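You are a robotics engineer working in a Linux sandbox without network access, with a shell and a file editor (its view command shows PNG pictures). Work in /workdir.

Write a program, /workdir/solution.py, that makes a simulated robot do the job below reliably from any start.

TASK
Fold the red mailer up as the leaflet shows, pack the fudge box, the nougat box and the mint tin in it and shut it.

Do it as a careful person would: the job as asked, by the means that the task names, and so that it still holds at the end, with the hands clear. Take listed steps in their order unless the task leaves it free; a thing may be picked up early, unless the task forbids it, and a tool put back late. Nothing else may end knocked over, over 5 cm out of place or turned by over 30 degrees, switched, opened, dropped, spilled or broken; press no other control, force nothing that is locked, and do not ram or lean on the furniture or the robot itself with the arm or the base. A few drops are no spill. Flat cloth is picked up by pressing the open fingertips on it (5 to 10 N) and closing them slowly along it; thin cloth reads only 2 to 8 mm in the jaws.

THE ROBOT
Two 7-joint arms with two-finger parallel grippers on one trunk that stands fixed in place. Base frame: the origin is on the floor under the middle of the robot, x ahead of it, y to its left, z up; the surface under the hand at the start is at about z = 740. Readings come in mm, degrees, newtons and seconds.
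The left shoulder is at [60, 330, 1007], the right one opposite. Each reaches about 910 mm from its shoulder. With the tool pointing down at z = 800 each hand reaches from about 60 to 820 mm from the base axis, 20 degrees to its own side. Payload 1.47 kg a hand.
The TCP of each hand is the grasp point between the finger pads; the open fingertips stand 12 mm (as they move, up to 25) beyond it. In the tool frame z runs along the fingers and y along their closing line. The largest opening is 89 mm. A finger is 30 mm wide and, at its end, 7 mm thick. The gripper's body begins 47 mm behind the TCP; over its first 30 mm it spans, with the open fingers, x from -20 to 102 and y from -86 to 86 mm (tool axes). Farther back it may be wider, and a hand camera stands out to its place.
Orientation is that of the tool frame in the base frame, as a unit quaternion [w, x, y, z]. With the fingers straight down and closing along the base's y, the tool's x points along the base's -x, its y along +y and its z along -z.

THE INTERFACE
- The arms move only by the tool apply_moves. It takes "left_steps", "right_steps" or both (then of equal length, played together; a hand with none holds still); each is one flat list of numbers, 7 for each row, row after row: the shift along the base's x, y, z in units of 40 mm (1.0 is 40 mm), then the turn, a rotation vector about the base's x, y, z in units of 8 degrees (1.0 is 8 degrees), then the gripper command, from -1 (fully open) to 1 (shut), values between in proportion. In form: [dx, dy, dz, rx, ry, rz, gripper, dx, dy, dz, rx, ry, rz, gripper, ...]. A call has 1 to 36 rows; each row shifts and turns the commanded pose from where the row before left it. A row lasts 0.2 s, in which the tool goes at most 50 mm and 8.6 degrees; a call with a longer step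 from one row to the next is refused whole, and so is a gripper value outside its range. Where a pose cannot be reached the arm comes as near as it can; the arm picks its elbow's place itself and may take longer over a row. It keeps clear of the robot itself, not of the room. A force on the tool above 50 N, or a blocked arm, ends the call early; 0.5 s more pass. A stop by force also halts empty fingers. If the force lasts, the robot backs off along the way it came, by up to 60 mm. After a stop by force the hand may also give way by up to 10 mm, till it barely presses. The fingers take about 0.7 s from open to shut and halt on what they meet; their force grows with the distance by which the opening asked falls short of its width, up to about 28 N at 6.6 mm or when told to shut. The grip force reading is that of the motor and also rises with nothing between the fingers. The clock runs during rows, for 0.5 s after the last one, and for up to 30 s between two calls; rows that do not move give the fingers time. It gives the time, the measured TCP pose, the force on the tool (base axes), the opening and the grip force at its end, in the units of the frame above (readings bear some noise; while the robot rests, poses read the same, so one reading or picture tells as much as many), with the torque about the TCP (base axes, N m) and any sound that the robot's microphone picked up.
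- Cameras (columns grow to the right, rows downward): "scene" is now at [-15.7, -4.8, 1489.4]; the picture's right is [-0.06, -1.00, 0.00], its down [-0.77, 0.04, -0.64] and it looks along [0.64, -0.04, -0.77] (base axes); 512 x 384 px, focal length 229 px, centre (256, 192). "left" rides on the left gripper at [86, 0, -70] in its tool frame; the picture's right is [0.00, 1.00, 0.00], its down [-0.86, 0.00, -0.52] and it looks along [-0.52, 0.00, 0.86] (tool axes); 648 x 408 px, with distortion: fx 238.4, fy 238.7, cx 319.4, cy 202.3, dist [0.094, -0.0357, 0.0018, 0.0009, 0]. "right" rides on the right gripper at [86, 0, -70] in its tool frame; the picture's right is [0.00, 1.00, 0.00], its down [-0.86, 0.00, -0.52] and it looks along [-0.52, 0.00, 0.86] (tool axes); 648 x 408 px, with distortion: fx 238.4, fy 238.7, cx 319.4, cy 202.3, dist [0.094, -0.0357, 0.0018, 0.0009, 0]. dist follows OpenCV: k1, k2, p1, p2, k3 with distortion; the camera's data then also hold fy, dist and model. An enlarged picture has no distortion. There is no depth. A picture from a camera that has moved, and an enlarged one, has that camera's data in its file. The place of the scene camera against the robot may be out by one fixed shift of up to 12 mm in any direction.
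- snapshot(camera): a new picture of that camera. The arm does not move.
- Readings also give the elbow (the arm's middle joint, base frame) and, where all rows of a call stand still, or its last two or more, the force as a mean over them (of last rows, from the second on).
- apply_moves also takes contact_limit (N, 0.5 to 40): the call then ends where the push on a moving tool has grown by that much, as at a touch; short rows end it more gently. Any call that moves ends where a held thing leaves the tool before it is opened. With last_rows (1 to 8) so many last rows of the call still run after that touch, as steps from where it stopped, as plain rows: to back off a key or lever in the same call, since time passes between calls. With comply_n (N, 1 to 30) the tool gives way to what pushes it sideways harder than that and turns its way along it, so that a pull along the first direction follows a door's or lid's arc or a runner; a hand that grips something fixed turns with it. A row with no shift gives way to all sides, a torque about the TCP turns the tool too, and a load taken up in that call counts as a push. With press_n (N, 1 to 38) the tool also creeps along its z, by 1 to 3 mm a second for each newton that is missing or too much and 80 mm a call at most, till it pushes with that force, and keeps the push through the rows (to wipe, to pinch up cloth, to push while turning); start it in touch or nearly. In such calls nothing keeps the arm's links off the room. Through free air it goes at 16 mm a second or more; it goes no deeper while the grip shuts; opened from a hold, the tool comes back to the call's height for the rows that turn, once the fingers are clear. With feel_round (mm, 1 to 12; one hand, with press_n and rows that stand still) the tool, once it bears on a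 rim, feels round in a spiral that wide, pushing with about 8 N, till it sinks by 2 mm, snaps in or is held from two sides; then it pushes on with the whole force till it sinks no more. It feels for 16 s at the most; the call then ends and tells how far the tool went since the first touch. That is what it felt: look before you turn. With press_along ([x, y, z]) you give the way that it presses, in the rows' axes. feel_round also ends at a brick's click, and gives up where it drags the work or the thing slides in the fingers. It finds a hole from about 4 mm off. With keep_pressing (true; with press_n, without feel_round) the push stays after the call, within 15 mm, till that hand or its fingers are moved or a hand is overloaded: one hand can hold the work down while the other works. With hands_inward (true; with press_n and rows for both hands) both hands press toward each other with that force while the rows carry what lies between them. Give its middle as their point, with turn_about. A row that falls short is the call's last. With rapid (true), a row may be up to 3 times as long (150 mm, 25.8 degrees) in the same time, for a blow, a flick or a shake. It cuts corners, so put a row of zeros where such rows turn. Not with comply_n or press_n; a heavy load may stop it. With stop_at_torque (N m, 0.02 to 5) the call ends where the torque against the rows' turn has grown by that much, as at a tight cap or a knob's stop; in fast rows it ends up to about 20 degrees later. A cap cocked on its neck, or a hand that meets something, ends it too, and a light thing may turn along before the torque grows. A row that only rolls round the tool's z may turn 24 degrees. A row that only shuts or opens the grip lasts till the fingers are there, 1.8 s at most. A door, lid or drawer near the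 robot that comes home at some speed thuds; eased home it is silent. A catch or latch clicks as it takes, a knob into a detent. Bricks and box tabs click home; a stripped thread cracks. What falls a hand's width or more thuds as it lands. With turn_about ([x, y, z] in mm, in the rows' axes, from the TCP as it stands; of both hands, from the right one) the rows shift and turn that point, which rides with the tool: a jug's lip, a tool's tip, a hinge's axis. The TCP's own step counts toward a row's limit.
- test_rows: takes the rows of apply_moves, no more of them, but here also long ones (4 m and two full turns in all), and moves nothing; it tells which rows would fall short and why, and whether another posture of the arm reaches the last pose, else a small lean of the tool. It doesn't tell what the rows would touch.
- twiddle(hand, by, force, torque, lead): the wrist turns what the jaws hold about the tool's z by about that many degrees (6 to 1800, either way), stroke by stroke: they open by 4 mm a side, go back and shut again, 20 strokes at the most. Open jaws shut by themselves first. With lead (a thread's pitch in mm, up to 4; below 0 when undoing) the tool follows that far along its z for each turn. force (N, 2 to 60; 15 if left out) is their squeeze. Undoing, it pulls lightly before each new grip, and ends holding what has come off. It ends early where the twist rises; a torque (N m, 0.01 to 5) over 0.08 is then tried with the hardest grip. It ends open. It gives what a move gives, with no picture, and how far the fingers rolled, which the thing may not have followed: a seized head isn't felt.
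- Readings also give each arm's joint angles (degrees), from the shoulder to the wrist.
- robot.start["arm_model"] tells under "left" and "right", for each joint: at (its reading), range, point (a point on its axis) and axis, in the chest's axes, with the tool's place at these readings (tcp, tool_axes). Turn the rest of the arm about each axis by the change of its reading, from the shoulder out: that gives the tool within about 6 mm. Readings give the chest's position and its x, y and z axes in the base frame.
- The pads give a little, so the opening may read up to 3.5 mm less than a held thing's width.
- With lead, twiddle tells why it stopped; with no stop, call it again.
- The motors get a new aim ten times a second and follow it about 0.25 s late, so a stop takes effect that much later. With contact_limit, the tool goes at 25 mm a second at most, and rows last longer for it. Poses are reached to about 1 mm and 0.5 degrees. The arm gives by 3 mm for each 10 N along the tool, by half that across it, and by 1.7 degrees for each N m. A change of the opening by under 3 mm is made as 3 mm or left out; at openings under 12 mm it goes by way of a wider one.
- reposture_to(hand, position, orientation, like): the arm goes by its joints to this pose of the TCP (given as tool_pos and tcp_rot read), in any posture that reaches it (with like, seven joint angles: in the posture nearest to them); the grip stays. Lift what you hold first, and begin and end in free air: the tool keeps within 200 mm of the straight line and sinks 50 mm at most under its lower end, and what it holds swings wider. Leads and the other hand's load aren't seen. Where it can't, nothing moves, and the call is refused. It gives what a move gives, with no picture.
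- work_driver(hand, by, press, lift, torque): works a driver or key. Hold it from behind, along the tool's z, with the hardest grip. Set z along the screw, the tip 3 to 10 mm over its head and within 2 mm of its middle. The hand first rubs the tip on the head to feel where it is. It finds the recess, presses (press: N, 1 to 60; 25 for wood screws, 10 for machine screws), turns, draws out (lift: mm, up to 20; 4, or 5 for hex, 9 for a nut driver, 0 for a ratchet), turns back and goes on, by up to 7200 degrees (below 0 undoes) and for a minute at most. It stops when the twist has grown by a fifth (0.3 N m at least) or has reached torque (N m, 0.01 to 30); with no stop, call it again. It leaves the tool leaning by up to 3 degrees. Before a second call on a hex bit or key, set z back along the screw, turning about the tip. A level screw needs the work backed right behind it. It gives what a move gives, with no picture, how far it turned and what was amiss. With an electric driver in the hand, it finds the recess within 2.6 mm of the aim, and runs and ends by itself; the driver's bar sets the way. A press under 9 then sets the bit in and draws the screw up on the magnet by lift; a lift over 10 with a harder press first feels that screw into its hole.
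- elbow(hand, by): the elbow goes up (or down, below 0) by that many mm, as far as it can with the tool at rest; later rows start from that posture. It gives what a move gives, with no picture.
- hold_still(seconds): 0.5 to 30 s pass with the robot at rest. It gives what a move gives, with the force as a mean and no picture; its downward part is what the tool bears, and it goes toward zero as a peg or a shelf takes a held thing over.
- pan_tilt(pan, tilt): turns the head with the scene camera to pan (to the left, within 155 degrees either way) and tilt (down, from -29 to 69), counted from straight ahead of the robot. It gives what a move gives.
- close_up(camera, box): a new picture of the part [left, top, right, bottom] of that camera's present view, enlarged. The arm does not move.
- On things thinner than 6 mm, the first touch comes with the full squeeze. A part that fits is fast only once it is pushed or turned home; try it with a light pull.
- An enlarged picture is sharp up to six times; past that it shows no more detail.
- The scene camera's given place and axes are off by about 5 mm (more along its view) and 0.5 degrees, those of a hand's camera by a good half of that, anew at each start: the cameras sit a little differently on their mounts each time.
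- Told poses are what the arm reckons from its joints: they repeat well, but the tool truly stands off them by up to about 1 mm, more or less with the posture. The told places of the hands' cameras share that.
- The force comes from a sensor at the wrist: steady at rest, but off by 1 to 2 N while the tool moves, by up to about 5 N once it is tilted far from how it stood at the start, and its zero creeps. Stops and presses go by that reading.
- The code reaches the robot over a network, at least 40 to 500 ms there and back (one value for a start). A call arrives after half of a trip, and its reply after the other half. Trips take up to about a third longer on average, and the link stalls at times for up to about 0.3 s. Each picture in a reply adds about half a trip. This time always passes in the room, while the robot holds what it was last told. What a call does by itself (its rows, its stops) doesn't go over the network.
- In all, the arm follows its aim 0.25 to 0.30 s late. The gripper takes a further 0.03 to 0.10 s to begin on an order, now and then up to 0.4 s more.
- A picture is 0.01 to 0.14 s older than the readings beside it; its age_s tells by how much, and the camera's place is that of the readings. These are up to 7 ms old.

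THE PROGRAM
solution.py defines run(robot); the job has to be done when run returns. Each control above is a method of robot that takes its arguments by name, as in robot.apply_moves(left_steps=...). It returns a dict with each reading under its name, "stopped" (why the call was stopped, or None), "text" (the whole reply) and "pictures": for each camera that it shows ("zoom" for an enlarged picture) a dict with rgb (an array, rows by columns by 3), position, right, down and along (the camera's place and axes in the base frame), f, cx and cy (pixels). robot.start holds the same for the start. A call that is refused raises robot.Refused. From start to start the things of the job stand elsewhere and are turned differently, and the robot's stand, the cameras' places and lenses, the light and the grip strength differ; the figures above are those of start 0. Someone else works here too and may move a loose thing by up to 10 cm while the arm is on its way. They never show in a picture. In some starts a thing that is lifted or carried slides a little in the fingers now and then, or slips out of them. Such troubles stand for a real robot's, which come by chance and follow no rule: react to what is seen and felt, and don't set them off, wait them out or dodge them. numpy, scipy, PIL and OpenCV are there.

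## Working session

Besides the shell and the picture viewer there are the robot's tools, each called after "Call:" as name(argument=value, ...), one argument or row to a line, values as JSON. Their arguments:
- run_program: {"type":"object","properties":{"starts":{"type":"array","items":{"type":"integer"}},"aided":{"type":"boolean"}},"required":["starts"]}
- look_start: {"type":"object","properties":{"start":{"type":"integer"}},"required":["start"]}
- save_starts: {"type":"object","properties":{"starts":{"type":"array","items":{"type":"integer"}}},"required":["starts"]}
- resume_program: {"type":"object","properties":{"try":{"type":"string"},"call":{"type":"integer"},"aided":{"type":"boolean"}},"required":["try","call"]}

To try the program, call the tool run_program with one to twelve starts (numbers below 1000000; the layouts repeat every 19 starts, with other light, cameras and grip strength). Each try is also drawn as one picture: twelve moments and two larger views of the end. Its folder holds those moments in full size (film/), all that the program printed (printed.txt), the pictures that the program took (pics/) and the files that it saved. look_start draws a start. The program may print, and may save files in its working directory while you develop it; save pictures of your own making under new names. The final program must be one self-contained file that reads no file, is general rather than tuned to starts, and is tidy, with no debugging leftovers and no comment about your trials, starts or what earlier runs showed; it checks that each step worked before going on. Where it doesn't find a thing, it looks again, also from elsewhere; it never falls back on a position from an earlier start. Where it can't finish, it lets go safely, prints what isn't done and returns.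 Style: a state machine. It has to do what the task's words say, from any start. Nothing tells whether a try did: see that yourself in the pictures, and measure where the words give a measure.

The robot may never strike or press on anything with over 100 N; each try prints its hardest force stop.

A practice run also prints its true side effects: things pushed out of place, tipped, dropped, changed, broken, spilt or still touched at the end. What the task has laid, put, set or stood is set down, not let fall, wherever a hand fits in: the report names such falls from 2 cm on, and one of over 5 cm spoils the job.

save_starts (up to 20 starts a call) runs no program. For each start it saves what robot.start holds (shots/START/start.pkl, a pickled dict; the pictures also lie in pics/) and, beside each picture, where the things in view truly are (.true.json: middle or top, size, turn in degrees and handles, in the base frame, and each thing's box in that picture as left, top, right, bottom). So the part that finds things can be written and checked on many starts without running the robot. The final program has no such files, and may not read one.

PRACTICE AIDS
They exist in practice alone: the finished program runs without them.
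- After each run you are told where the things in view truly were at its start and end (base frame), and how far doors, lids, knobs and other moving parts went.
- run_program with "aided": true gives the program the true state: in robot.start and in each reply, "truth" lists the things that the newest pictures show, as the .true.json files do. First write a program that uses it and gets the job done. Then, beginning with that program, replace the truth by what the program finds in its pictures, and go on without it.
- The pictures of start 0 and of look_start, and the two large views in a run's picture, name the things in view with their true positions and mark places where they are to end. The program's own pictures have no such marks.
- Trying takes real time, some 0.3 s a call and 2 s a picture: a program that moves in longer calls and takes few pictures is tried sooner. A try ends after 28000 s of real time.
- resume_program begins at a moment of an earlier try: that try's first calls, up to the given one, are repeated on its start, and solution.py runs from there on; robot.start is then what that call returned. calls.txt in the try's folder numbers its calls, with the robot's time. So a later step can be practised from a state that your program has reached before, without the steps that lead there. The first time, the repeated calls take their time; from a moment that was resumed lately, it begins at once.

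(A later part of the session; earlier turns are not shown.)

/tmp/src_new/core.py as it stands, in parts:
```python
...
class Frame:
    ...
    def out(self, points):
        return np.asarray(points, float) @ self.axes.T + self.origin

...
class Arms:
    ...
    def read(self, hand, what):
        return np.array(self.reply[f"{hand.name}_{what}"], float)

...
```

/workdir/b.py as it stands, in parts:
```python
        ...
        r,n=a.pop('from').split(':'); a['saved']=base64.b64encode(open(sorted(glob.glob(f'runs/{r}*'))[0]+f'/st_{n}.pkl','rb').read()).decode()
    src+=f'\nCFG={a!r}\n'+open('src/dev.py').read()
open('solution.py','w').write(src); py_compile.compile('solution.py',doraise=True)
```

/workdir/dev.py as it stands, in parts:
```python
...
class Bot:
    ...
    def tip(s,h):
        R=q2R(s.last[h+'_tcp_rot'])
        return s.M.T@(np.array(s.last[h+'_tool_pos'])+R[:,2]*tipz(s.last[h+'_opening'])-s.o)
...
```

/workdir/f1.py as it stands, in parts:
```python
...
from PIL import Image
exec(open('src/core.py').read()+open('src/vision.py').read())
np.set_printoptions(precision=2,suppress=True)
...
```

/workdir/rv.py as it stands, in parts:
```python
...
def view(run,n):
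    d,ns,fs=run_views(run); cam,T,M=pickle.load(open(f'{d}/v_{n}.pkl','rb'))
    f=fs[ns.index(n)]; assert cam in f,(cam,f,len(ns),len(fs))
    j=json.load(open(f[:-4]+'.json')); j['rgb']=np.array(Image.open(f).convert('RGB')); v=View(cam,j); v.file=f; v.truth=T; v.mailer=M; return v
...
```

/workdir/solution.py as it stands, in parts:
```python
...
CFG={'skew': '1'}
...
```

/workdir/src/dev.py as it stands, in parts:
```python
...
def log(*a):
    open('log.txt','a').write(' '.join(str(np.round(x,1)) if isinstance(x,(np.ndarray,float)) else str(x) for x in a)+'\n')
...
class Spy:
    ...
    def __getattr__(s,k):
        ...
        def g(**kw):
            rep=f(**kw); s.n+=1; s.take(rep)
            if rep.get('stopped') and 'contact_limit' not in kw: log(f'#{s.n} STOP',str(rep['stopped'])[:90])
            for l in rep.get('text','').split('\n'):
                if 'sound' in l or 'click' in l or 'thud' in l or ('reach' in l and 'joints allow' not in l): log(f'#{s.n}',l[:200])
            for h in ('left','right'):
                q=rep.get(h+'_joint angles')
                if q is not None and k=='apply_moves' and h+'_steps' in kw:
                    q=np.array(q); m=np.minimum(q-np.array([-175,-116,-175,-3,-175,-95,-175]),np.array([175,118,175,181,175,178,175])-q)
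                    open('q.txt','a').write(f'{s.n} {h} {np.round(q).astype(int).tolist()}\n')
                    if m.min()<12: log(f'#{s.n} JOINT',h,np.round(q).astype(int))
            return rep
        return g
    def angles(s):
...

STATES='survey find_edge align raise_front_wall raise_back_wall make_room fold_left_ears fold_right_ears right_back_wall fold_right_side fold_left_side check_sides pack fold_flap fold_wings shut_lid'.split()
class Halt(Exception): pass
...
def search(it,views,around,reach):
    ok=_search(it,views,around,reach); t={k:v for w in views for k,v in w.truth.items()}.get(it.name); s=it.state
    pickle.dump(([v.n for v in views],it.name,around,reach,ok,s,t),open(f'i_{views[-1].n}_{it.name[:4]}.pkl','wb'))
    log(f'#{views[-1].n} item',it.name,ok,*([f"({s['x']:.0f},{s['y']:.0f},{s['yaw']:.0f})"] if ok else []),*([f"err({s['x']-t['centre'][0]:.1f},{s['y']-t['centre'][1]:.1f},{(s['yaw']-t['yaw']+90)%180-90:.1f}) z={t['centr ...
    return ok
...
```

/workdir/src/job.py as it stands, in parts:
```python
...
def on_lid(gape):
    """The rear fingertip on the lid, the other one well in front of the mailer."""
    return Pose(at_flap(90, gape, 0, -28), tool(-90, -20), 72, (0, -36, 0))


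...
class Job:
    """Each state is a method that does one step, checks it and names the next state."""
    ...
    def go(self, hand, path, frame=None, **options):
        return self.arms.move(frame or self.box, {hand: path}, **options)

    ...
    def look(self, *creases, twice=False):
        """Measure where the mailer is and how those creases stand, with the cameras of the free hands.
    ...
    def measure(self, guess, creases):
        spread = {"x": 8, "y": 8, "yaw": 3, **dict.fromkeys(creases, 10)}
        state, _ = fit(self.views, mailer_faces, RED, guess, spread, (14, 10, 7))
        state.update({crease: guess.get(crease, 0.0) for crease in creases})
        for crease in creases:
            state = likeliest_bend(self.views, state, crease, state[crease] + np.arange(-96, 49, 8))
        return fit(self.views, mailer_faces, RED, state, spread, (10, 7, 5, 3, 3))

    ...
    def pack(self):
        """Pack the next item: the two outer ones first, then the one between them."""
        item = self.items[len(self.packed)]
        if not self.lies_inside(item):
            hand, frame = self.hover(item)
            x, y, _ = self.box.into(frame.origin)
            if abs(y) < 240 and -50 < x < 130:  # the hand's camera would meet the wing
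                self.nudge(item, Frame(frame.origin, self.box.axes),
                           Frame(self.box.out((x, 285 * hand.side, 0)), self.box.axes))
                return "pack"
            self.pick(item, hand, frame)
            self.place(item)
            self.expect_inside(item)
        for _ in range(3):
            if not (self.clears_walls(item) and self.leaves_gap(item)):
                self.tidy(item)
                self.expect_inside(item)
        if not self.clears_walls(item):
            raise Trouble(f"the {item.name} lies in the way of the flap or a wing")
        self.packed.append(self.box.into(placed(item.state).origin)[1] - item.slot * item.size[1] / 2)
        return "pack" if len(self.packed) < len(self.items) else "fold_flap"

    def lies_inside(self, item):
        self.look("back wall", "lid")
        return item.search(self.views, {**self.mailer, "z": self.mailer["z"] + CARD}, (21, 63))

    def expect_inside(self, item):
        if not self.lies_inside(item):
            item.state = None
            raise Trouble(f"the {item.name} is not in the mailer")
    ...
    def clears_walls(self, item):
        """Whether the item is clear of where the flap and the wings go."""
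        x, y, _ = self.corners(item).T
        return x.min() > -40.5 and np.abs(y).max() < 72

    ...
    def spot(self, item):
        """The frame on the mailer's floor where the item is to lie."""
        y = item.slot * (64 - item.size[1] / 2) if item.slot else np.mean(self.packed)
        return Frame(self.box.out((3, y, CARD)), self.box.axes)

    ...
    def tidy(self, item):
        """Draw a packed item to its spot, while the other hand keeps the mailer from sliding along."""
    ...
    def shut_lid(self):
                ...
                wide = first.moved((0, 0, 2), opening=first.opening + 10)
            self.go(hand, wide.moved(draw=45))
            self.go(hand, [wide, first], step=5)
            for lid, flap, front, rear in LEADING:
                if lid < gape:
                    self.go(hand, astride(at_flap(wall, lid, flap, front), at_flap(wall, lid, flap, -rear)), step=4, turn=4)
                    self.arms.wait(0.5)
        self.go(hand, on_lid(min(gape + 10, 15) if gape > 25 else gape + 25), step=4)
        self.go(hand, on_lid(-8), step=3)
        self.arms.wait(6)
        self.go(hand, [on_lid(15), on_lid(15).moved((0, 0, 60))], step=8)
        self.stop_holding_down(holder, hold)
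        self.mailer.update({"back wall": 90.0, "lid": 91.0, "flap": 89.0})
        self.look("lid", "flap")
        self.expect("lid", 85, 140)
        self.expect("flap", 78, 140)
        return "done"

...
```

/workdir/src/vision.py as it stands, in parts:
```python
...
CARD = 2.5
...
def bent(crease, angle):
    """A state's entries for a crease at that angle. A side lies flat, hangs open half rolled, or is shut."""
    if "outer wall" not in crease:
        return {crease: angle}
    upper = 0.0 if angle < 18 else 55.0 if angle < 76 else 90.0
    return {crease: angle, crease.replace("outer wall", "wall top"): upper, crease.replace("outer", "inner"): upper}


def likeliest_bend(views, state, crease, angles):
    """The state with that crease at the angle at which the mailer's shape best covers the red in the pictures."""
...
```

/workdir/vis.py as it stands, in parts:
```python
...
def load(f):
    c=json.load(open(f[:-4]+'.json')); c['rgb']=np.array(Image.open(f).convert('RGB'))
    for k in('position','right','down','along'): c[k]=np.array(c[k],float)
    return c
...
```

```bash
cd /workdir && python3 - <<'E'
s=open('src/job.py').read()
def rep(a,b):
    global s
    assert s.count(a)==1,a
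    s=s.replace(a,b)
rep('''        return "pack" if len(self.packed) < len(self.items) else "fold_flap"

    def lies_inside(self, item):
        self.look("back wall", "lid")
        return item.search(self.views, {**self.mailer, "z": self.mailer["z"] + CARD}, (21, 63))

    def expect_inside(self, item):
        if not self.lies_inside(item):
''','''        return "pack" if len(self.packed) < len(self.items) else "check_items"

    def check_items(self):
        """Setting one item down may shove another into the way of the flap or a wing."""
        for item in self.items:
            if self.lies_inside(item) and not self.clears_walls(item):
                self.tidy(item)
                self.look("back wall", "lid")
                return "check_items"
        return "fold_flap"

    def lies_inside(self, item):
        """Whether the last look shows the item on the mailer's floor."""
        return item.search(self.views, {**self.mailer, "z": self.mailer["z"] + CARD}, (21, 63))

    def expect_inside(self, item):
        self.look("back wall", "lid")
        if not self.lies_inside(item):
''')
rep('''        item = self.items[len(self.packed)]
        if not self.lies_inside(item):
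''','''        item = self.items[len(self.packed)]
        self.look("back wall", "lid")
        if not self.lies_inside(item):
''')
rep('''        """Setting one item down may shove another into the way of the flap or a wing."""
        for item''','''        """Setting one item down may shove another into the way of the flap or a wing."""
        self.look("back wall", "lid")
        for item''')
rep('''                self.tidy(item)
                self.look("back wall", "lid")
                return "check_items"''','''                self.tidy(item)
                return "check_items"''')
rep("(64 - item.size[1] / 2)","(66 - item.size[1] / 2)")
rep('''        self.go(hand, on_lid(-8), step=3)
''','''        self.go(hand, on_lid(3), step=3)
        self.go(hand, on_lid(-8), step=3)
''')
open('src/job.py','w').write(s)
s=open('src/vision.py').read()
rep('''    """A state's entries for a crease at that angle. A side lies flat, hangs open half rolled, or is shut."""
    if "outer wall" not in crease:
''','''    """A state's entries for a crease at that angle.

    A lid that is nearly shut has its flap inside. A side lies flat, hangs open half rolled, or is shut.
    """
    if crease == "lid" and angle > 62:
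        return {"lid": angle, "flap": 180 - angle}
    if "outer wall" not in crease:
''')
open('src/vision.py','w').write(s)
s=open('src/dev.py').read()
rep("pack fold_flap","pack check_items fold_flap")
rep("    return r\nJob.go=go","""    if f=='shut_lid' and isinstance(path,Pose) and path.opening==72: log(f'#{J.robot.n} LIDPRESS',float(path.point[2]),J.arms.read(hand,'ft_force'),J.arms.tip(hand,J.box))
    return r
Job.go=go""")
s+='''
if CFG.get('shove'):
    _check=Job.check_items
    def check_items(J):
        if not getattr(J,'shoved',0):
            J.shoved=1; rng=np.random.default_rng(int(abs(J.bench.origin[0])*100)); it=J.items[rng.integers(3)]; J.look('back wall','lid'); J.lies_inside(it)
            _spot=Job.spot; off=np.array([rng.uniform(-10,-4) if it.slot else -20,it.slot*rng.uniform(8,14),0]); log('SHOVE',it.name,off)
            Job.spot=lambda J,item:(lambda f:Frame(f.out(off),f.axes))(_spot(J,item))
            try: J.tidy(it)
            finally: Job.spot=_spot
        return _check(J)
    Job.check_items=check_items
'''
open('src/dev.py','w').write(s)
E
cat > g4.py <<'E'
from rv import *
exec(open('src/job.py').read())
class J: pass
for d in sorted(glob.glob('runs/05[046]_*')):
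    if not glob.glob(d+'/log.txt') or 'shut_lid' not in open(d+'/log.txt').read(): continue
    n=max(int(f.split('_')[-1][:-4]) for f in glob.glob(d+'/m_*.pkl'))
    ns,guess,creases,s,share,T=pickle.load(open(f'{d}/m_{n}.pkl','rb'))
    j=J(); j.views=[view(d[5:],k) for k in ns]; r,sh=Job.measure(j,guess,creases)
    print(d[5:],creases,round(s['lid']),round(s['flap']),'->',round(r['lid']),round(r['flap']),round(sh,2),T.get('red mailer lid',{}).get('now'))
E
python3 g4.py; python3 b.py shove=1
```

```text
050_start19 ('lid', 'flap') 93 89 -> 93 89 0.94 None
050_start21 ('lid', 'flap') 95 89 -> 95 89 0.82 None
050_start22 ('lid', 'flap') 100 89 -> 100 89 0.92 None
050_start23 ('lid', 'flap') 70 95 -> 70 112 0.77 None
050_start29 ('lid', 'flap') 101 89 -> 101 89 0.89 None
050_start30 ('lid', 'flap') 95 89 -> 95 89 0.87 None
050_start33 ('lid', 'flap') 102 89 -> 102 89 0.88 None
050_start34 ('lid', 'flap') 95 89 -> 95 89 0.9 None
050_start36 ('lid', 'flap') 93 89 -> 93 89 0.91 None
050_start37 ('lid', 'flap') 99 89 -> 99 89 0.77 None
054_start103 ('lid', 'flap') 100 89 -> 100 89 0.9 None
054_start104 ('lid', 'flap') 97 89 -> 97 89 0.97 None
054_start107 ('lid', 'flap') 95 89 -> 95 89 0.92 None
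054_start109 ('lid', 'flap') 96 89 -> 96 89 0.89 None
054_start111 ('lid', 'flap') 97 89 -> 97 89 0.87 None
054_start112 ('lid', 'flap') 96 89 -> 96 89 0.89 None
054_start114 ('lid', 'flap') 97 89 -> 97 89 0.93 None
054_start115 ('lid', 'flap') 95 89 -> 95 89 0.92 None
054_start116 ('lid', 'flap') 98 89 -> 98 89 0.94 None
054_start117 ('lid', 'flap') 97 89 -> 97 89 0.9 None
054_start118 ('lid', 'flap') 99 89 -> 99 89 0.88 None
056_start113 ('lid', 'flap') 94 89 -> 94 89 0.92 None
056_start115 ('lid', 'flap') 93 89 -> 93 89 0.96 None
056_start119 ('lid', 'flap') 97 89 -> 97 89 0.95 None
056_start120 ('lid', 'flap') 92 89 -> 75 107 0.9 None
056_start121 ('lid', 'flap') 95 89 -> 95 89 0.9 None
056_start122 ('lid', 'flap') 99 89 -> 99 89 0.9 None
056_start123 ('lid', 'flap') 97 89 -> 97 89 0.88 None
056_start125 ('lid', 'flap') 96 89 -> 96 89 0.88 None
```

```bash
cd /workdir; tail -12 runs/050_start23/log.txt | cut -c1-150
```

```text
#396 look (434,-18,13.2) sh=0.85 err(2.0,-0.8,0.2) bw=88 lid=70 flap=102 | lfe~83/89 lwt~90/95 liw~90/85 lw~134/-10 rfe~85/89 rwt~90/94 riw~90/85 0.5s
#399 press left [ 4.2  4.2 26.6]
#406 drift right [ 1.4 -1.6 -1.6] [-0.1  0.2 -0. ]
#409 look (434,-17,14.1) sh=0.75 err(2.2,-1.4,0.1) lid=69 flap=95 | lfe~83/89 lwt~90/95 liw~90/85 lw~134/-10 rfe~85/89 rwt~90/94 riw~90/85 0.5s
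#409 FAIL Trouble('the lid stands at 69 degrees')
== #411 shut_lid t=960
#414 look (434,-17,13.9) sh=0.85 err(1.7,-1.4,-0.1) bw=88 lid=71 flap=93 | lfe~83/89 lwt~90/95 liw~90/85 lw~134/-10 rfe~85/89 rwt~90/94 riw~90/85 0.6s
#417 press left [ 3.   3.1 25.1]
#424 drift right [-0.9  0.1 -1.3] [-0.2 -0.1 -0.1]
#427 look (434,-17,14.7) sh=0.77 err(2.3,-1.0,-0.3) lid=70 flap=95 | lfe~83/89 lwt~90/95 liw~90/85 lw~134/-10 rfe~85/89 rwt~90/94 riw~90/85 0.4s
#427 FAIL Trouble('the lid stands at 70 degrees')
END #431 t=1015 lbe=89 lfe=89 liw=85 llw=-10 low=90 lwt=95 rfe=89 riw=85 rlw=94 row=90 rwt=94
```

Call:
run_program(
  starts=[126,127,128,129,130,131,132,133],
  aided=true,
)

```text
start 126: the program ran to its end; ended at 814 s after 418 calls; force stops 0; side effects: none; picture: runs/057_start126/film.png
truly, at the start (base frame, mm): red mailer middle [567.0, -141.0, 741.0], turned -75.0 degrees; fudge box middle [555.0, -413.0, 750.0], turned -98.0 degrees; red mailer inside top [570.0, -140.0, 743.0], turned -75.0 degrees; nougat box middle [607.0, 143.0, 749.0], turned -82.0 degrees; mint tin middle [623.0, -404.0, 749.0], turned -103.0 degrees; red mailer left inner wall middle [519.0, 34.0, 741.0], turned to -0.0 degrees (shut 90.0, open 0.0); red mailer left front ear middle [468.0, -59.0, 741.0], turned to -0.0 degrees (shut 90.0, open 0.0); red mailer left wall top middle [528.0, 3.0, 741.0], turned to -0.0 degrees (shut 90.0, open 0.0); red mailer right front ear middle [522.0, -262.0, 741.0], turned to -0.0 degrees (shut 90.0, open 0.0); red mailer left outer wall middle [536.0, -28.0, 741.0], turned to -0.0 degrees (shut 90.0, open 0.0); red mailer right inner wall middle [614.0, -316.0, 741.0], turned to -0.0 degrees (shut 90.0, open 0.0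); red mailer right wall top middle [606.0, -286.0, 741.0], turned to -0.0 degrees (shut 90.0, open 0.0); red mailer right outer wall middle [597.0, -255.0, 741.0], turned to -0.0 degrees (shut 90.0, open 0.0); red mailer front wall middle [494.0, -161.0, 741.0], turned to 0.0 degrees (shut 90.0, open 0.0); red mailer left back ear middle [611.0, -21.0, 741.0], turned to 0.0 degrees (shut 90.0, open 0.0); red mailer right back ear middle [665.0, -224.0, 741.0], turned to 0.0 degrees (shut 90.0, open 0.0)
truly, at the end (base frame, mm): red mailer right wall top middle [484.0, -217.0, 799.0], turned to 94.0 degrees (shut 90.0, open 0.0); red mailer left wall top middle [488.0, -47.0, 799.0], turned to 94.1 degrees (shut 90.0, open 0.0); red mailer right outer wall middle [484.0, -220.0, 771.0], turned to 89.5 degrees (shut 90.0, open 0.0); red mailer left outer wall middle [488.0, -43.0, 771.0], turned to 89.5 degrees (shut 90.0, open 0.0); red mailer right lid wing middle [486.0, -207.0, 777.0], turned to 94.2 degrees (shut 90.0, open 0.0); red mailer right inner wall middle [484.0, -213.0, 771.0], turned to 85.2 degrees (shut 90.0, open 0.0); red mailer left lid wing middle [489.0, -56.0, 777.0], turned to 93.2 degrees (shut 90.0, open 0.0); red mailer left inner wall middle [488.0, -51.0, 771.0], turned to 85.2 degrees (shut 90.0, open 0.0); red mailer lid middle [486.0, -132.0, 797.0], turned to 91.5 degrees (shut 90.0, open 0.0); red mailer front wall middle [439.0, -131.0, 770.0], turned to 89.2 degrees (shut 90.0, open 0.0); red mailer tuck flap middle [442.0, -131.0, 770.0], turned to 88.1 degrees (shut 90.0, open 0.0); red mailer back wall middle [532.0, -133.0, 771.0], turned to 91.2 degrees (shut 90.0, open 0.0)
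truly, parts that move: red mailer left inner wall turns from 90 (shut) to 0 (open) degrees: -0 at the start, -0 to 108.3 on the way, 85.2 at the end; red mailer left front ear turns from 90 (shut) to 0 (open) degrees: -0 at the start, -2.2 to 148.6 on the way, 89.4 at the end; red mailer left wall top turns from 90 (shut) to 0 (open) degrees: -0 at the start, -0.2 to 99.2 on the way, 94.1 at the end; red mailer right front ear turns from 90 (shut) to 0 (open) degrees: -0 at the start, -2.2 to 149.5 on the way, 89.4 at the end; red mailer left outer wall turns from 90 (shut) to 0 (open) degrees: -0 at the start, -0 to 90.4 on the way, 89.5 at the end; red mailer right inner wall turns from 90 (shut) to 0 (open) degrees: -0 at the start, -0 to 99 on the way, 85.2 at the end; red mailer right wall top turns from 90 (shut) to 0 (open) degrees: -0 at the start, -0 to 98.3 on the way, 94 at the end; red mailer right outer wall turns from 90 (shut) to 0 (open) degrees: -0 at the start, -0 to 90.5 on the way, 89.5 at the end
The mailer is folded, packed and shut.

start 127: the program ran to its end; ended at 852 s after 457 calls; force stops 0; side effects: none; picture: runs/057_start127/film.png
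truly, at the start (base frame, mm): red mailer middle [495.0, 27.0, 741.0], turned -122.0 degrees; fudge box middle [528.0, -239.0, 750.0], turned -83.0 degrees; red mailer inside top [498.0, 24.0, 743.0], turned -122.0 degrees; nougat box middle [566.0, 282.0, 749.0], turned -47.0 degrees; mint tin middle [598.0, -278.0, 749.0], turned -96.0 degrees; red mailer left front ear middle [489.0, 155.0, 741.0], turned to -0.0 degrees (shut 90.0, open 0.0); red mailer front wall middle [431.0, 67.0, 741.0], turned to 0.0 degrees (shut 90.0, open 0.0); red mailer right inner wall middle [398.0, -127.0, 741.0], turned to -0.0 degrees (shut 90.0, open 0.0); red mailer left outer wall middle [558.0, 126.0, 741.0], turned to -0.0 degrees (shut 90.0, open 0.0); red mailer left wall top middle [575.0, 153.0, 741.0], turned to -0.0 degrees (shut 90.0, open 0.0); red mailer right lid wing middle [569.0, -136.0, 741.0], turned to 0.0 degrees (shut 90.0, open 0.0); red mailer right back ear middle [501.0, -102.0, 741.0], turned to 0.0 degrees (shut 90.0, open 0.0); red mailer right wall top middle [415.0, -100.0, 741.0], turned to -0.0 degrees (shut 90.0, open 0.0); red mailer left inner wall middle [592.0, 180.0, 741.0], turned to -0.0 degrees (shut 90.0, open 0.0); red mailer right outer wall middle [432.0, -73.0, 741.0], turned to -0.0 degrees (shut 90.0, open 0.0); red mailer right front ear middle [376.0, -23.0, 741.0], turned to -0.0 degrees (shut 90.0, open 0.0)
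truly, at the end (base frame, mm): red mailer right wall top middle [446.0, -71.0, 799.0], turned to 94.2 degrees (shut 90.0, open 0.0); red mailer left wall top middle [444.0, 100.0, 799.0], turned to 93.8 degrees (shut 90.0, open 0.0); red mailer right outer wall middle [446.0, -74.0, 771.0], turned to 89.5 degrees (shut 90.0, open 0.0); red mailer left outer wall middle [444.0, 103.0, 771.0], turned to 89.5 degrees (shut 90.0, open 0.0); red mailer right inner wall middle [446.0, -67.0, 771.0], turned to 85.1 degrees (shut 90.0, open 0.0); red mailer right lid wing middle [447.0, -61.0, 777.0], turned to 94.6 degrees (shut 90.0, open 0.0); red mailer left lid wing middle [446.0, 90.0, 777.0], turned to 93.2 degrees (shut 90.0, open 0.0); red mailer left inner wall middle [444.0, 96.0, 771.0], turned to 85.5 degrees (shut 90.0, open 0.0); red mailer lid middle [445.0, 15.0, 797.0], turned to 91.5 degrees (shut 90.0, open 0.0); red mailer front wall middle [398.0, 14.0, 770.0], turned to 89.2 degrees (shut 90.0, open 0.0); red mailer tuck flap middle [401.0, 14.0, 770.0], turned to 88.1 degrees (shut 90.0, open 0.0); red mailer back wall middle [491.0, 15.0, 771.0], turned to 91.2 degrees (shut 90.0, open 0.0)
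truly, parts that move: red mailer left front ear turns from 90 (shut) to 0 (open) degrees: -0 at the start, -1.5 to 148.2 on the way, 89.4 at the end; red mailer front wall turns from 90 (shut) to 0 (open) degrees: 0 at the start, 0 to 135.1 on the way, 89.2 at the end; red mailer right inner wall turns from 90 (shut) to 0 (open) degrees: -0 at the start, -0 to 109.6 on the way, 85.1 at the end; red mailer left outer wall turns from 90 (shut) to 0 (open) degrees: -0 at the start, -0 to 90.5 on the way, 89.5 at the end; red mailer left wall top turns from 90 (shut) to 0 (open) degrees: -0 at the start, -0 to 98.7 on the way, 93.8 at the end; red mailer right lid wing turns from 90 (shut) to 0 (open) degrees: 0 at the start, -0.4 to 162.9 on the way, 94.6 at the end; red mailer right back ear turns from 90 (shut) to 0 (open) degrees: 0 at the start, -27.8 to 151.7 on the way, 89.4 at the end; red mailer right wall top turns from 90 (shut) to 0 (open) degrees: -0 at the start, -0.3 to 98.3 on the way, 94.2 at the end
pack: the fingers landed on the nougat box
The mailer is folded, packed and shut.

start 128: the program ran to its end; ended at 990 s after 449 calls; force stops 0; side effects: none; picture: runs/057_start128/film.png
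truly, at the start (base frame, mm): red mailer middle [504.0, 36.0, 741.0], turned -57.0 degrees; fudge box middle [441.0, -323.0, 750.0], turned -105.0 degrees; red mailer inside top [508.0, 38.0, 743.0], turned -57.0 degrees; nougat box middle [512.0, 300.0, 749.0], turned -103.0 degrees; mint tin middle [557.0, -292.0, 749.0], turned -65.0 degrees; red mailer left outer wall middle [440.0, 134.0, 741.0], turned to -0.0 degrees (shut 90.0, open 0.0); red mailer left wall top middle [422.0, 161.0, 741.0], turned to -0.0 degrees (shut 90.0, open 0.0); red mailer left front ear middle [385.0, 83.0, 741.0], turned to -0.0 degrees (shut 90.0, open 0.0); red mailer left back ear middle [508.0, 164.0, 741.0], turned to 0.0 degrees (shut 90.0, open 0.0); red mailer left inner wall middle [405.0, 187.0, 741.0], turned to -0.0 degrees (shut 90.0, open 0.0); red mailer right front ear middle [501.0, -93.0, 741.0], turned to -0.0 degrees (shut 90.0, open 0.0); red mailer front wall middle [442.0, -6.0, 741.0], turned to 0.0 degrees (shut 90.0, open 0.0); red mailer back wall middle [568.0, 77.0, 741.0], turned to -0.0 degrees (shut 90.0, open 0.0); red mailer left lid wing middle [575.0, 199.0, 741.0], turned to 0.0 degrees (shut 90.0, open 0.0); red mailer right wall top middle [587.0, -89.0, 741.0], turned to -0.0 degrees (shut 90.0, open 0.0); red mailer right outer wall middle [569.0, -62.0, 741.0], turned to -0.0 degrees (shut 90.0, open 0.0)
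truly, at the end (base frame, mm): red mailer right wall top middle [455.0, -85.0, 799.0], turned to 94.8 degrees (shut 90.0, open 0.0); red mailer left wall top middle [453.0, 86.0, 799.0], turned to 93.9 degrees (shut 90.0, open 0.0); red mailer right outer wall middle [455.0, -88.0, 771.0], turned to 89.5 degrees (shut 90.0, open 0.0); red mailer left outer wall middle [453.0, 89.0, 771.0], turned to 89.5 degrees (shut 90.0, open 0.0); red mailer right lid wing middle [457.0, -75.0, 777.0], turned to 94.6 degrees (shut 90.0, open 0.0); red mailer right inner wall middle [455.0, -81.0, 771.0], turned to 84.4 degrees (shut 90.0, open 0.0); red mailer left inner wall middle [453.0, 82.0, 771.0], turned to 85.3 degrees (shut 90.0, open 0.0); red mailer left lid wing middle [455.0, 76.0, 777.0], turned to 94.7 degrees (shut 90.0, open 0.0); red mailer lid middle [454.0, 1.0, 797.0], turned to 91.5 degrees (shut 90.0, open 0.0); red mailer front wall middle [407.0, 0.0, 770.0], turned to 89.2 degrees (shut 90.0, open 0.0); red mailer tuck flap middle [410.0, 0.0, 770.0], turned to 88.0 degrees (shut 90.0, open 0.0); red mailer back wall middle [500.0, 1.0, 771.0], turned to 91.2 degrees (shut 90.0, open 0.0)
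truly, parts that move: red mailer left outer wall turns from 90 (shut) to 0 (open) degrees: -0 at the start, -0 to 90.5 on the way, 89.5 at the end; red mailer left wall top turns from 90 (shut) to 0 (open) degrees: -0 at the start, -0 to 99.5 on the way, 93.9 at the end; red mailer left front ear turns from 90 (shut) to 0 (open) degrees: -0 at the start, -2.5 to 150.2 on the way, 89.4 at the end; red mailer left back ear turns from 90 (shut) to 0 (open) degrees: 0 at the start, -27.8 to 148.6 on the way, 89.4 at the end; red mailer left inner wall turns from 90 (shut) to 0 (open) degrees: -0 at the start, -0 to 109.5 on the way, 85.3 at the end; red mailer right front ear turns from 90 (shut) to 0 (open) degrees: -0 at the start, -2.5 to 146.7 on the way, 89.4 at the end; red mailer front wall turns from 90 (shut) to 0 (open) degrees: 0 at the start, 0 to 135.7 on the way, 89.2 at the end; red mailer back wall turns from 90 (shut) to 0 (open) degrees: -0 at the start, -0.9 to 148.2 on the way, 91.2 at the end
The mailer is folded, packed and shut.

start 129: the program ran to its end; ended at 920 s after 464 calls; force stops 0; side effects: none; picture: runs/057_start129/film.png
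truly, at the start (base frame, mm): red mailer middle [551.0, 105.0, 741.0], turned -57.0 degrees; fudge box middle [531.0, -244.0, 750.0], turned -72.0 degrees; red mailer inside top [555.0, 107.0, 743.0], turned -57.0 degrees; nougat box middle [610.0, 345.0, 749.0], turned -167.0 degrees; mint tin middle [626.0, -243.0, 749.0], turned -71.0 degrees; red mailer left wall top middle [470.0, 231.0, 741.0], turned to -0.0 degrees (shut 90.0, open 0.0); red mailer left outer wall middle [488.0, 204.0, 741.0], turned to -0.0 degrees (shut 90.0, open 0.0); red mailer left inner wall middle [453.0, 258.0, 741.0], turned to -0.0 degrees (shut 90.0, open 0.0); red mailer left back ear middle [557.0, 234.0, 741.0], turned to 0.0 degrees (shut 90.0, open 0.0); red mailer left front ear middle [432.0, 154.0, 741.0], turned to -0.0 degrees (shut 90.0, open 0.0); red mailer left lid wing middle [624.0, 268.0, 741.0], turned to 0.0 degrees (shut 90.0, open 0.0); red mailer back wall middle [615.0, 146.0, 741.0], turned to -0.0 degrees (shut 90.0, open 0.0); red mailer front wall middle [488.0, 65.0, 741.0], turned to 0.0 degrees (shut 90.0, open 0.0); red mailer lid middle [677.0, 186.0, 741.0], turned to -0.0 degrees (shut 90.0, open 0.0); red mailer tuck flap middle [736.0, 224.0, 741.0], turned to -0.0 degrees (shut 90.0, open 0.0); red mailer right back ear middle [670.0, 57.0, 741.0], turned to 0.0 degrees (shut 90.0, open 0.0)
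truly, at the end (base frame, mm): red mailer left wall top middle [469.0, 137.0, 799.0], turned to 93.7 degrees (shut 90.0, open 0.0); red mailer right wall top middle [480.0, -33.0, 800.0], turned to 89.5 degrees (shut 90.0, open 0.0); red mailer left outer wall middle [469.0, 140.0, 771.0], turned to 89.5 degrees (shut 90.0, open 0.0); red mailer right outer wall middle [480.0, -37.0, 771.0], turned to 89.5 degrees (shut 90.0, open 0.0); red mailer left lid wing middle [471.0, 127.0, 777.0], turned to 94.0 degrees (shut 90.0, open 0.0); red mailer left inner wall middle [469.0, 133.0, 771.0], turned to 85.6 degrees (shut 90.0, open 0.0); red mailer right inner wall middle [480.0, -29.0, 771.0], turned to 89.7 degrees (shut 90.0, open 0.0); red mailer right lid wing middle [481.0, -23.0, 777.0], turned to 94.3 degrees (shut 90.0, open 0.0); red mailer lid middle [475.0, 52.0, 797.0], turned to 91.5 degrees (shut 90.0, open 0.0); red mailer front wall middle [428.0, 49.0, 770.0], turned to 89.2 degrees (shut 90.0, open 0.0); red mailer tuck flap middle [431.0, 49.0, 770.0], turned to 88.0 degrees (shut 90.0, open 0.0); red mailer back wall middle [520.0, 55.0, 771.0], turned to 91.2 degrees (shut 90.0, open 0.0)
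truly, parts that move: red mailer left wall top turns from 90 (shut) to 0 (open) degrees: -0 at the start, -0 to 99.4 on the way, 93.7 at the end; red mailer left outer wall turns from 90 (shut) to 0 (open) degrees: -0 at the start, -0 to 90.5 on the way, 89.5 at the end; red mailer left inner wall turns from 90 (shut) to 0 (open) degrees: -0 at the start, -0 to 109.9 on the way, 85.6 at the end; red mailer left back ear turns from 90 (shut) to 0 (open) degrees: 0 at the start, -7.7 to 145 on the way, 89.4 at the end; red mailer left front ear turns from 90 (shut) to 0 (open) degrees: -0 at the start, -0.3 to 150.7 on the way, 89.4 at the end; red mailer left lid wing turns from 90 (shut) to 0 (open) degrees: 0 at the start, 0 to 161.6 on the way, 94 at the end; red mailer back wall turns from 90 (shut) to 0 (open) degrees: -0 at the start, -0.4 to 139.9 on the way, 91.2 at the end; red mailer front wall turns from 90 (shut) to 0 (open) degrees: 0 at the start, 0 to 134.3 on the way, 89.2 at the end
fold right side: the side is not between the fingers
The mailer is folded, packed and shut.

start 130: the program ran to its end; ended at 903 s after 424 calls; force stops 0; side effects: none; picture: runs/057_start130/film.png
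truly, at the start (base frame, mm): red mailer middle [419.0, -51.0, 741.0], turned -95.0 degrees; fudge box middle [474.0, -360.0, 750.0], turned -75.0 degrees; red mailer inside top [423.0, -51.0, 743.0], turned -95.0 degrees; nougat box middle [514.0, 213.0, 749.0], turned 67.0 degrees; mint tin middle [562.0, -366.0, 749.0], turned -97.0 degrees; red mailer left outer wall middle [430.0, 66.0, 741.0], turned to -0.0 degrees (shut 90.0, open 0.0); red mailer left back ear middle [502.0, 47.0, 741.0], turned to 0.0 degrees (shut 90.0, open 0.0); red mailer left wall top middle [433.0, 99.0, 741.0], turned to -0.0 degrees (shut 90.0, open 0.0); red mailer left inner wall middle [435.0, 130.0, 741.0], turned to -0.0 degrees (shut 90.0, open 0.0); red mailer left front ear middle [355.0, 60.0, 741.0], turned to -0.0 degrees (shut 90.0, open 0.0); red mailer left lid wing middle [577.0, 34.0, 741.0], turned to 0.0 degrees (shut 90.0, open 0.0); red mailer back wall middle [495.0, -57.0, 741.0], turned to -0.0 degrees (shut 90.0, open 0.0); red mailer front wall middle [344.0, -44.0, 741.0], turned to -0.0 degrees (shut 90.0, open 0.0); red mailer lid middle [568.0, -64.0, 741.0], turned to -0.0 degrees (shut 90.0, open 0.0); red mailer tuck flap middle [638.0, -70.0, 741.0], turned to -0.0 degrees (shut 90.0, open 0.0); red mailer right back ear middle [484.0, -162.0, 741.0], turned to 0.0 degrees (shut 90.0, open 0.0)
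truly, at the end (base frame, mm): red mailer left wall top middle [467.0, 10.0, 799.0], turned to 94.1 degrees (shut 90.0, open 0.0); red mailer right wall top middle [466.0, -161.0, 799.0], turned to 93.3 degrees (shut 90.0, open 0.0); red mailer left outer wall middle [467.0, 13.0, 771.0], turned to 89.5 degrees (shut 90.0, open 0.0); red mailer right outer wall middle [466.0, -164.0, 771.0], turned to 89.5 degrees (shut 90.0, open 0.0); red mailer left lid wing middle [469.0, 0.0, 777.0], turned to 94.4 degrees (shut 90.0, open 0.0); red mailer left inner wall middle [467.0, 6.0, 771.0], turned to 85.2 degrees (shut 90.0, open 0.0); red mailer right lid wing middle [467.0, -151.0, 777.0], turned to 93.8 degrees (shut 90.0, open 0.0); red mailer right inner wall middle [466.0, -157.0, 771.0], turned to 85.9 degrees (shut 90.0, open 0.0); red mailer lid middle [467.0, -76.0, 797.0], turned to 91.5 degrees (shut 90.0, open 0.0); red mailer front wall middle [419.0, -75.0, 770.0], turned to 89.2 degrees (shut 90.0, open 0.0); red mailer tuck flap middle [422.0, -75.0, 770.0], turned to 88.1 degrees (shut 90.0, open 0.0); red mailer back wall middle [512.0, -76.0, 771.0], turned to 91.2 degrees (shut 90.0, open 0.0); mailer leaflet middle [846.0, 1.0, 873.0], turned -101.0 degrees
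truly, parts that move: red mailer left outer wall turns from 90 (shut) to 0 (open) degrees: -0 at the start, -0 to 90.5 on the way, 89.5 at the end; red mailer left back ear turns from 90 (shut) to 0 (open) degrees: 0 at the start, -38.2 to 148.3 on the way, 89.4 at the end; red mailer left wall top turns from 90 (shut) to 0 (open) degrees: -0 at the start, -0.3 to 99.5 on the way, 94.1 at the end; red mailer left inner wall turns from 90 (shut) to 0 (open) degrees: -0 at the start, -0 to 109.2 on the way, 85.2 at the end; red mailer left front ear turns from 90 (shut) to 0 (open) degrees: -0 at the start, -2.8 to 147.9 on the way, 89.4 at the end; red mailer left lid wing turns from 90 (shut) to 0 (open) degrees: 0 at the start, -0.3 to 162.2 on the way, 94.4 at the end; red mailer back wall turns from 90 (shut) to 0 (open) degrees: -0 at the start, -1.2 to 150.8 on the way, 91.2 at the end; red mailer front wall turns from 90 (shut) to 0 (open) degrees: -0 at the start, -0 to 135.9 on the way, 89.2 at the end
The mailer is folded, packed and shut.

start 131: the program ran to its end; ended at 902 s after 422 calls; force stops 0; side effects: none; picture: runs/057_start131/film.png
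truly, at the start (base frame, mm): red mailer middle [422.0, -78.0, 741.0], turned -117.0 degrees; fudge box middle [371.0, -322.0, 750.0], turned -124.0 degrees; red mailer inside top [426.0, -80.0, 743.0], turned -117.0 degrees; nougat box middle [479.0, 314.0, 749.0], turned -9.0 degrees; mint tin middle [464.0, -312.0, 749.0], turned -68.0 degrees; red mailer left wall top middle [490.0, 55.0, 741.0], turned to -0.0 degrees (shut 90.0, open 0.0); red mailer left outer wall middle [476.0, 27.0, 741.0], turned to -0.0 degrees (shut 90.0, open 0.0); red mailer left inner wall middle [505.0, 83.0, 741.0], turned to -0.0 degrees (shut 90.0, open 0.0); red mailer left front ear middle [404.0, 49.0, 741.0], turned to -0.0 degrees (shut 90.0, open 0.0); red mailer left back ear middle [536.0, -18.0, 741.0], turned to 0.0 degrees (shut 90.0, open 0.0); red mailer front wall middle [355.0, -44.0, 741.0], turned to 0.0 degrees (shut 90.0, open 0.0); red mailer back wall middle [489.0, -113.0, 741.0], turned to -0.0 degrees (shut 90.0, open 0.0); red mailer left lid wing middle [599.0, -59.0, 741.0], turned to 0.0 degrees (shut 90.0, open 0.0); red mailer right inner wall middle [340.0, -240.0, 741.0], turned to -0.0 degrees (shut 90.0, open 0.0); red mailer lid middle [555.0, -146.0, 741.0], turned to -0.0 degrees (shut 90.0, open 0.0); red mailer right back ear middle [440.0, -205.0, 741.0], turned to 0.0 degrees (shut 90.0, open 0.0)
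truly, at the end (base frame, mm): red mailer left wall top middle [439.0, 88.0, 799.0], turned to 94.4 degrees (shut 90.0, open 0.0); red mailer right wall top middle [441.0, -83.0, 799.0], turned to 94.1 degrees (shut 90.0, open 0.0); red mailer left outer wall middle [439.0, 91.0, 771.0], turned to 89.5 degrees (shut 90.0, open 0.0); red mailer right outer wall middle [441.0, -86.0, 771.0], turned to 89.5 degrees (shut 90.0, open 0.0); red mailer left inner wall middle [439.0, 84.0, 771.0], turned to 84.8 degrees (shut 90.0, open 0.0); red mailer left lid wing middle [441.0, 77.0, 777.0], turned to 96.9 degrees (shut 90.0, open 0.0); red mailer right lid wing middle [442.0, -73.0, 777.0], turned to 93.9 degrees (shut 90.0, open 0.0); red mailer right inner wall middle [441.0, -79.0, 771.0], turned to 85.2 degrees (shut 90.0, open 0.0); red mailer lid middle [440.0, 2.0, 797.0], turned to 91.5 degrees (shut 90.0, open 0.0); red mailer front wall middle [393.0, 2.0, 770.0], turned to 89.2 degrees (shut 90.0, open 0.0); red mailer tuck flap middle [396.0, 2.0, 770.0], turned to 88.0 degrees (shut 90.0, open 0.0); red mailer back wall middle [486.0, 3.0, 771.0], turned to 91.2 degrees (shut 90.0, open 0.0); mailer leaflet middle [805.0, 20.0, 873.0], turned -100.0 degrees
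truly, parts that move: red mailer left wall top turns from 90 (shut) to 0 (open) degrees: -0 at the start, -0.4 to 99.5 on the way, 94.4 at the end; red mailer left outer wall turns from 90 (shut) to 0 (open) degrees: -0 at the start, -0 to 90.5 on the way, 89.5 at the end; red mailer left inner wall turns from 90 (shut) to 0 (open) degrees: -0 at the start, -0 to 108.5 on the way, 84.8 at the end; red mailer left front ear turns from 90 (shut) to 0 (open) degrees: -0 at the start, -1.2 to 152.9 on the way, 89.4 at the end; red mailer left back ear turns from 90 (shut) to 0 (open) degrees: 0 at the start, -36.8 to 149.5 on the way, 89.4 at the end; red mailer front wall turns from 90 (shut) to 0 (open) degrees: 0 at the start, 0 to 134.9 on the way, 89.2 at the end; red mailer back wall turns from 90 (shut) to 0 (open) degrees: -0 at the start, -1.1 to 150.5 on the way, 91.2 at the end; red mailer left lid wing turns from 90 (shut) to 0 (open) degrees: 0 at the start, -0.1 to 166.2 on the way, 96.9 at the end
The mailer is folded, packed and shut.

start 132: the program ran to its end; ended at 839 s after 421 calls; force stops 0; side effects: none; picture: runs/057_start132/film.png
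truly, at the start (base frame, mm): red mailer middle [518.0, 126.0, 741.0], turned -64.0 degrees; fudge box middle [493.0, -278.0, 750.0], turned -96.0 degrees; red mailer inside top [522.0, 128.0, 743.0], turned -64.0 degrees; nougat box middle [550.0, 365.0, 749.0], turned 1.0 degrees; mint tin middle [575.0, -260.0, 749.0], turned -102.0 degrees; red mailer left outer wall middle [468.0, 232.0, 741.0], turned to -0.0 degrees (shut 90.0, open 0.0); red mailer left wall top middle [454.0, 261.0, 741.0], turned to -0.0 degrees (shut 90.0, open 0.0); red mailer left back ear middle [540.0, 253.0, 741.0], turned to 0.0 degrees (shut 90.0, open 0.0); red mailer left front ear middle [406.0, 189.0, 741.0], turned to -0.0 degrees (shut 90.0, open 0.0); red mailer left inner wall middle [440.0, 290.0, 741.0], turned to -0.0 degrees (shut 90.0, open 0.0); red mailer back wall middle [587.0, 159.0, 741.0], turned to -0.0 degrees (shut 90.0, open 0.0); red mailer front wall middle [451.0, 94.0, 741.0], turned to 0.0 degrees (shut 90.0, open 0.0); red mailer left lid wing middle [611.0, 279.0, 741.0], turned to 0.0 degrees (shut 90.0, open 0.0); red mailer lid middle [653.0, 191.0, 741.0], turned to -0.0 degrees (shut 90.0, open 0.0); red mailer right back ear middle [630.0, 64.0, 741.0], turned to 0.0 degrees (shut 90.0, open 0.0); red mailer right outer wall middle [569.0, 20.0, 741.0], turned to -0.0 degrees (shut 90.0, open 0.0)
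truly, at the end (base frame, mm): red mailer left wall top middle [447.0, 118.0, 799.0], turned to 94.1 degrees (shut 90.0, open 0.0); red mailer right wall top middle [447.0, -53.0, 799.0], turned to 94.0 degrees (shut 90.0, open 0.0); red mailer left outer wall middle [447.0, 121.0, 771.0], turned to 89.5 degrees (shut 90.0, open 0.0); red mailer right outer wall middle [447.0, -56.0, 771.0], turned to 89.5 degrees (shut 90.0, open 0.0); red mailer left inner wall middle [447.0, 114.0, 771.0], turned to 85.2 degrees (shut 90.0, open 0.0); red mailer left lid wing middle [449.0, 107.0, 777.0], turned to 95.8 degrees (shut 90.0, open 0.0); red mailer right inner wall middle [447.0, -49.0, 771.0], turned to 85.2 degrees (shut 90.0, open 0.0); red mailer right lid wing middle [449.0, -43.0, 777.0], turned to 95.1 degrees (shut 90.0, open 0.0); red mailer lid middle [448.0, 32.0, 797.0], turned to 91.5 degrees (shut 90.0, open 0.0); red mailer front wall middle [400.0, 32.0, 770.0], turned to 89.2 degrees (shut 90.0, open 0.0); red mailer tuck flap middle [403.0, 32.0, 770.0], turned to 88.1 degrees (shut 90.0, open 0.0); red mailer back wall middle [493.0, 32.0, 771.0], turned to 91.2 degrees (shut 90.0, open 0.0)
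truly, parts that move: red mailer left outer wall turns from 90 (shut) to 0 (open) degrees: -0 at the start, -0 to 90.5 on the way, 89.5 at the end; red mailer left wall top turns from 90 (shut) to 0 (open) degrees: -0 at the start, -0 to 99.4 on the way, 94.1 at the end; red mailer left back ear turns from 90 (shut) to 0 (open) degrees: 0 at the start, -31.2 to 146.2 on the way, 89.4 at the end; red mailer left front ear turns from 90 (shut) to 0 (open) degrees: -0 at the start, -3.9 to 149.5 on the way, 89.4 at the end; red mailer left inner wall turns from 90 (shut) to 0 (open) degrees: -0 at the start, -0 to 109.4 on the way, 85.2 at the end; red mailer back wall turns from 90 (shut) to 0 (open) degrees: -0 at the start, -1.2 to 149.1 on the way, 91.2 at the end; red mailer front wall turns from 90 (shut) to 0 (open) degrees: 0 at the start, 0 to 136.5 on the way, 89.2 at the end; red mailer left lid wing turns from 90 (shut) to 0 (open) degrees: 0 at the start, 0 to 164.8 on the way, 95.8 at the end
The mailer is folded, packed and shut.

start 133: the program ran to its end; ended at 816 s after 421 calls; force stops 0; side effects: none; picture: runs/057_start133/film.png
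truly, at the start (base frame, mm): red mailer middle [551.0, -67.0, 741.0], turned -79.0 degrees; fudge box middle [526.0, -341.0, 750.0], turned -114.0 degrees; red mailer inside top [555.0, -67.0, 743.0], turned -79.0 degrees; nougat box middle [617.0, 229.0, 749.0], turned -164.0 degrees; mint tin middle [662.0, -312.0, 749.0], turned -104.0 degrees; red mailer left inner wall middle [515.0, 110.0, 741.0], turned to -0.0 degrees (shut 90.0, open 0.0); red mailer left wall top middle [521.0, 80.0, 741.0], turned to -0.0 degrees (shut 90.0, open 0.0); red mailer left outer wall middle [527.0, 48.0, 741.0], turned to -0.0 degrees (shut 90.0, open 0.0); red mailer left front ear middle [457.0, 21.0, 741.0], turned to -0.0 degrees (shut 90.0, open 0.0); red mailer right front ear middle [499.0, -185.0, 741.0], turned to -0.0 degrees (shut 90.0, open 0.0); red mailer right inner wall middle [587.0, -245.0, 741.0], turned to -0.0 degrees (shut 90.0, open 0.0); red mailer right wall top middle [581.0, -214.0, 741.0], turned to -0.0 degrees (shut 90.0, open 0.0); red mailer left back ear middle [602.0, 50.0, 741.0], turned to 0.0 degrees (shut 90.0, open 0.0); red mailer right outer wall middle [574.0, -182.0, 741.0], turned to -0.0 degrees (shut 90.0, open 0.0); red mailer front wall middle [477.0, -82.0, 741.0], turned to 0.0 degrees (shut 90.0, open 0.0); red mailer left lid wing middle [677.0, 58.0, 741.0], turned to 0.0 degrees (shut 90.0, open 0.0)
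truly, at the end (base frame, mm): red mailer right wall top middle [485.0, -124.0, 799.0], turned to 93.8 degrees (shut 90.0, open 0.0); red mailer left wall top middle [483.0, 46.0, 799.0], turned to 93.6 degrees (shut 90.0, open 0.0); red mailer right outer wall middle [485.0, -128.0, 771.0], turned to 89.5 degrees (shut 90.0, open 0.0); red mailer left outer wall middle [483.0, 49.0, 771.0], turned to 89.5 degrees (shut 90.0, open 0.0); red mailer right inner wall middle [485.0, -120.0, 771.0], turned to 85.5 degrees (shut 90.0, open 0.0); red mailer right lid wing middle [487.0, -114.0, 777.0], turned to 94.6 degrees (shut 90.0, open 0.0); red mailer left inner wall middle [483.0, 42.0, 771.0], turned to 85.7 degrees (shut 90.0, open 0.0); red mailer left lid wing middle [485.0, 36.0, 777.0], turned to 96.5 degrees (shut 90.0, open 0.0); red mailer lid middle [485.0, -39.0, 797.0], turned to 91.5 degrees (shut 90.0, open 0.0); red mailer front wall middle [437.0, -40.0, 770.0], turned to 89.2 degrees (shut 90.0, open 0.0); red mailer tuck flap middle [440.0, -39.0, 770.0], turned to 88.0 degrees (shut 90.0, open 0.0); red mailer back wall middle [530.0, -39.0, 771.0], turned to 91.2 degrees (shut 90.0, open 0.0)
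truly, parts that move: red mailer left inner wall turns from 90 (shut) to 0 (open) degrees: -0 at the start, -0 to 109.3 on the way, 85.7 at the end; red mailer left wall top turns from 90 (shut) to 0 (open) degrees: -0 at the start, -0.3 to 99.4 on the way, 93.6 at the end; red mailer left outer wall turns from 90 (shut) to 0 (open) degrees: -0 at the start, -0.5 to 90.4 on the way, 89.5 at the end; red mailer left front ear turns from 90 (shut) to 0 (open) degrees: -0 at the start, -2 to 149.8 on the way, 89.4 at the end; red mailer right front ear turns from 90 (shut) to 0 (open) degrees: -0 at the start, -2 to 150.8 on the way, 89.4 at the end; red mailer right inner wall turns from 90 (shut) to 0 (open) degrees: -0 at the start, -0.1 to 100.2 on the way, 85.5 at the end; red mailer right wall top turns from 90 (shut) to 0 (open) degrees: -0 at the start, -0 to 98.4 on the way, 93.8 at the end; red mailer left back ear turns from 90 (shut) to 0 (open) degrees: 0 at the start, -26.7 to 147.1 on the way, 89.4 at the end
The mailer is folded, packed and shut.
```

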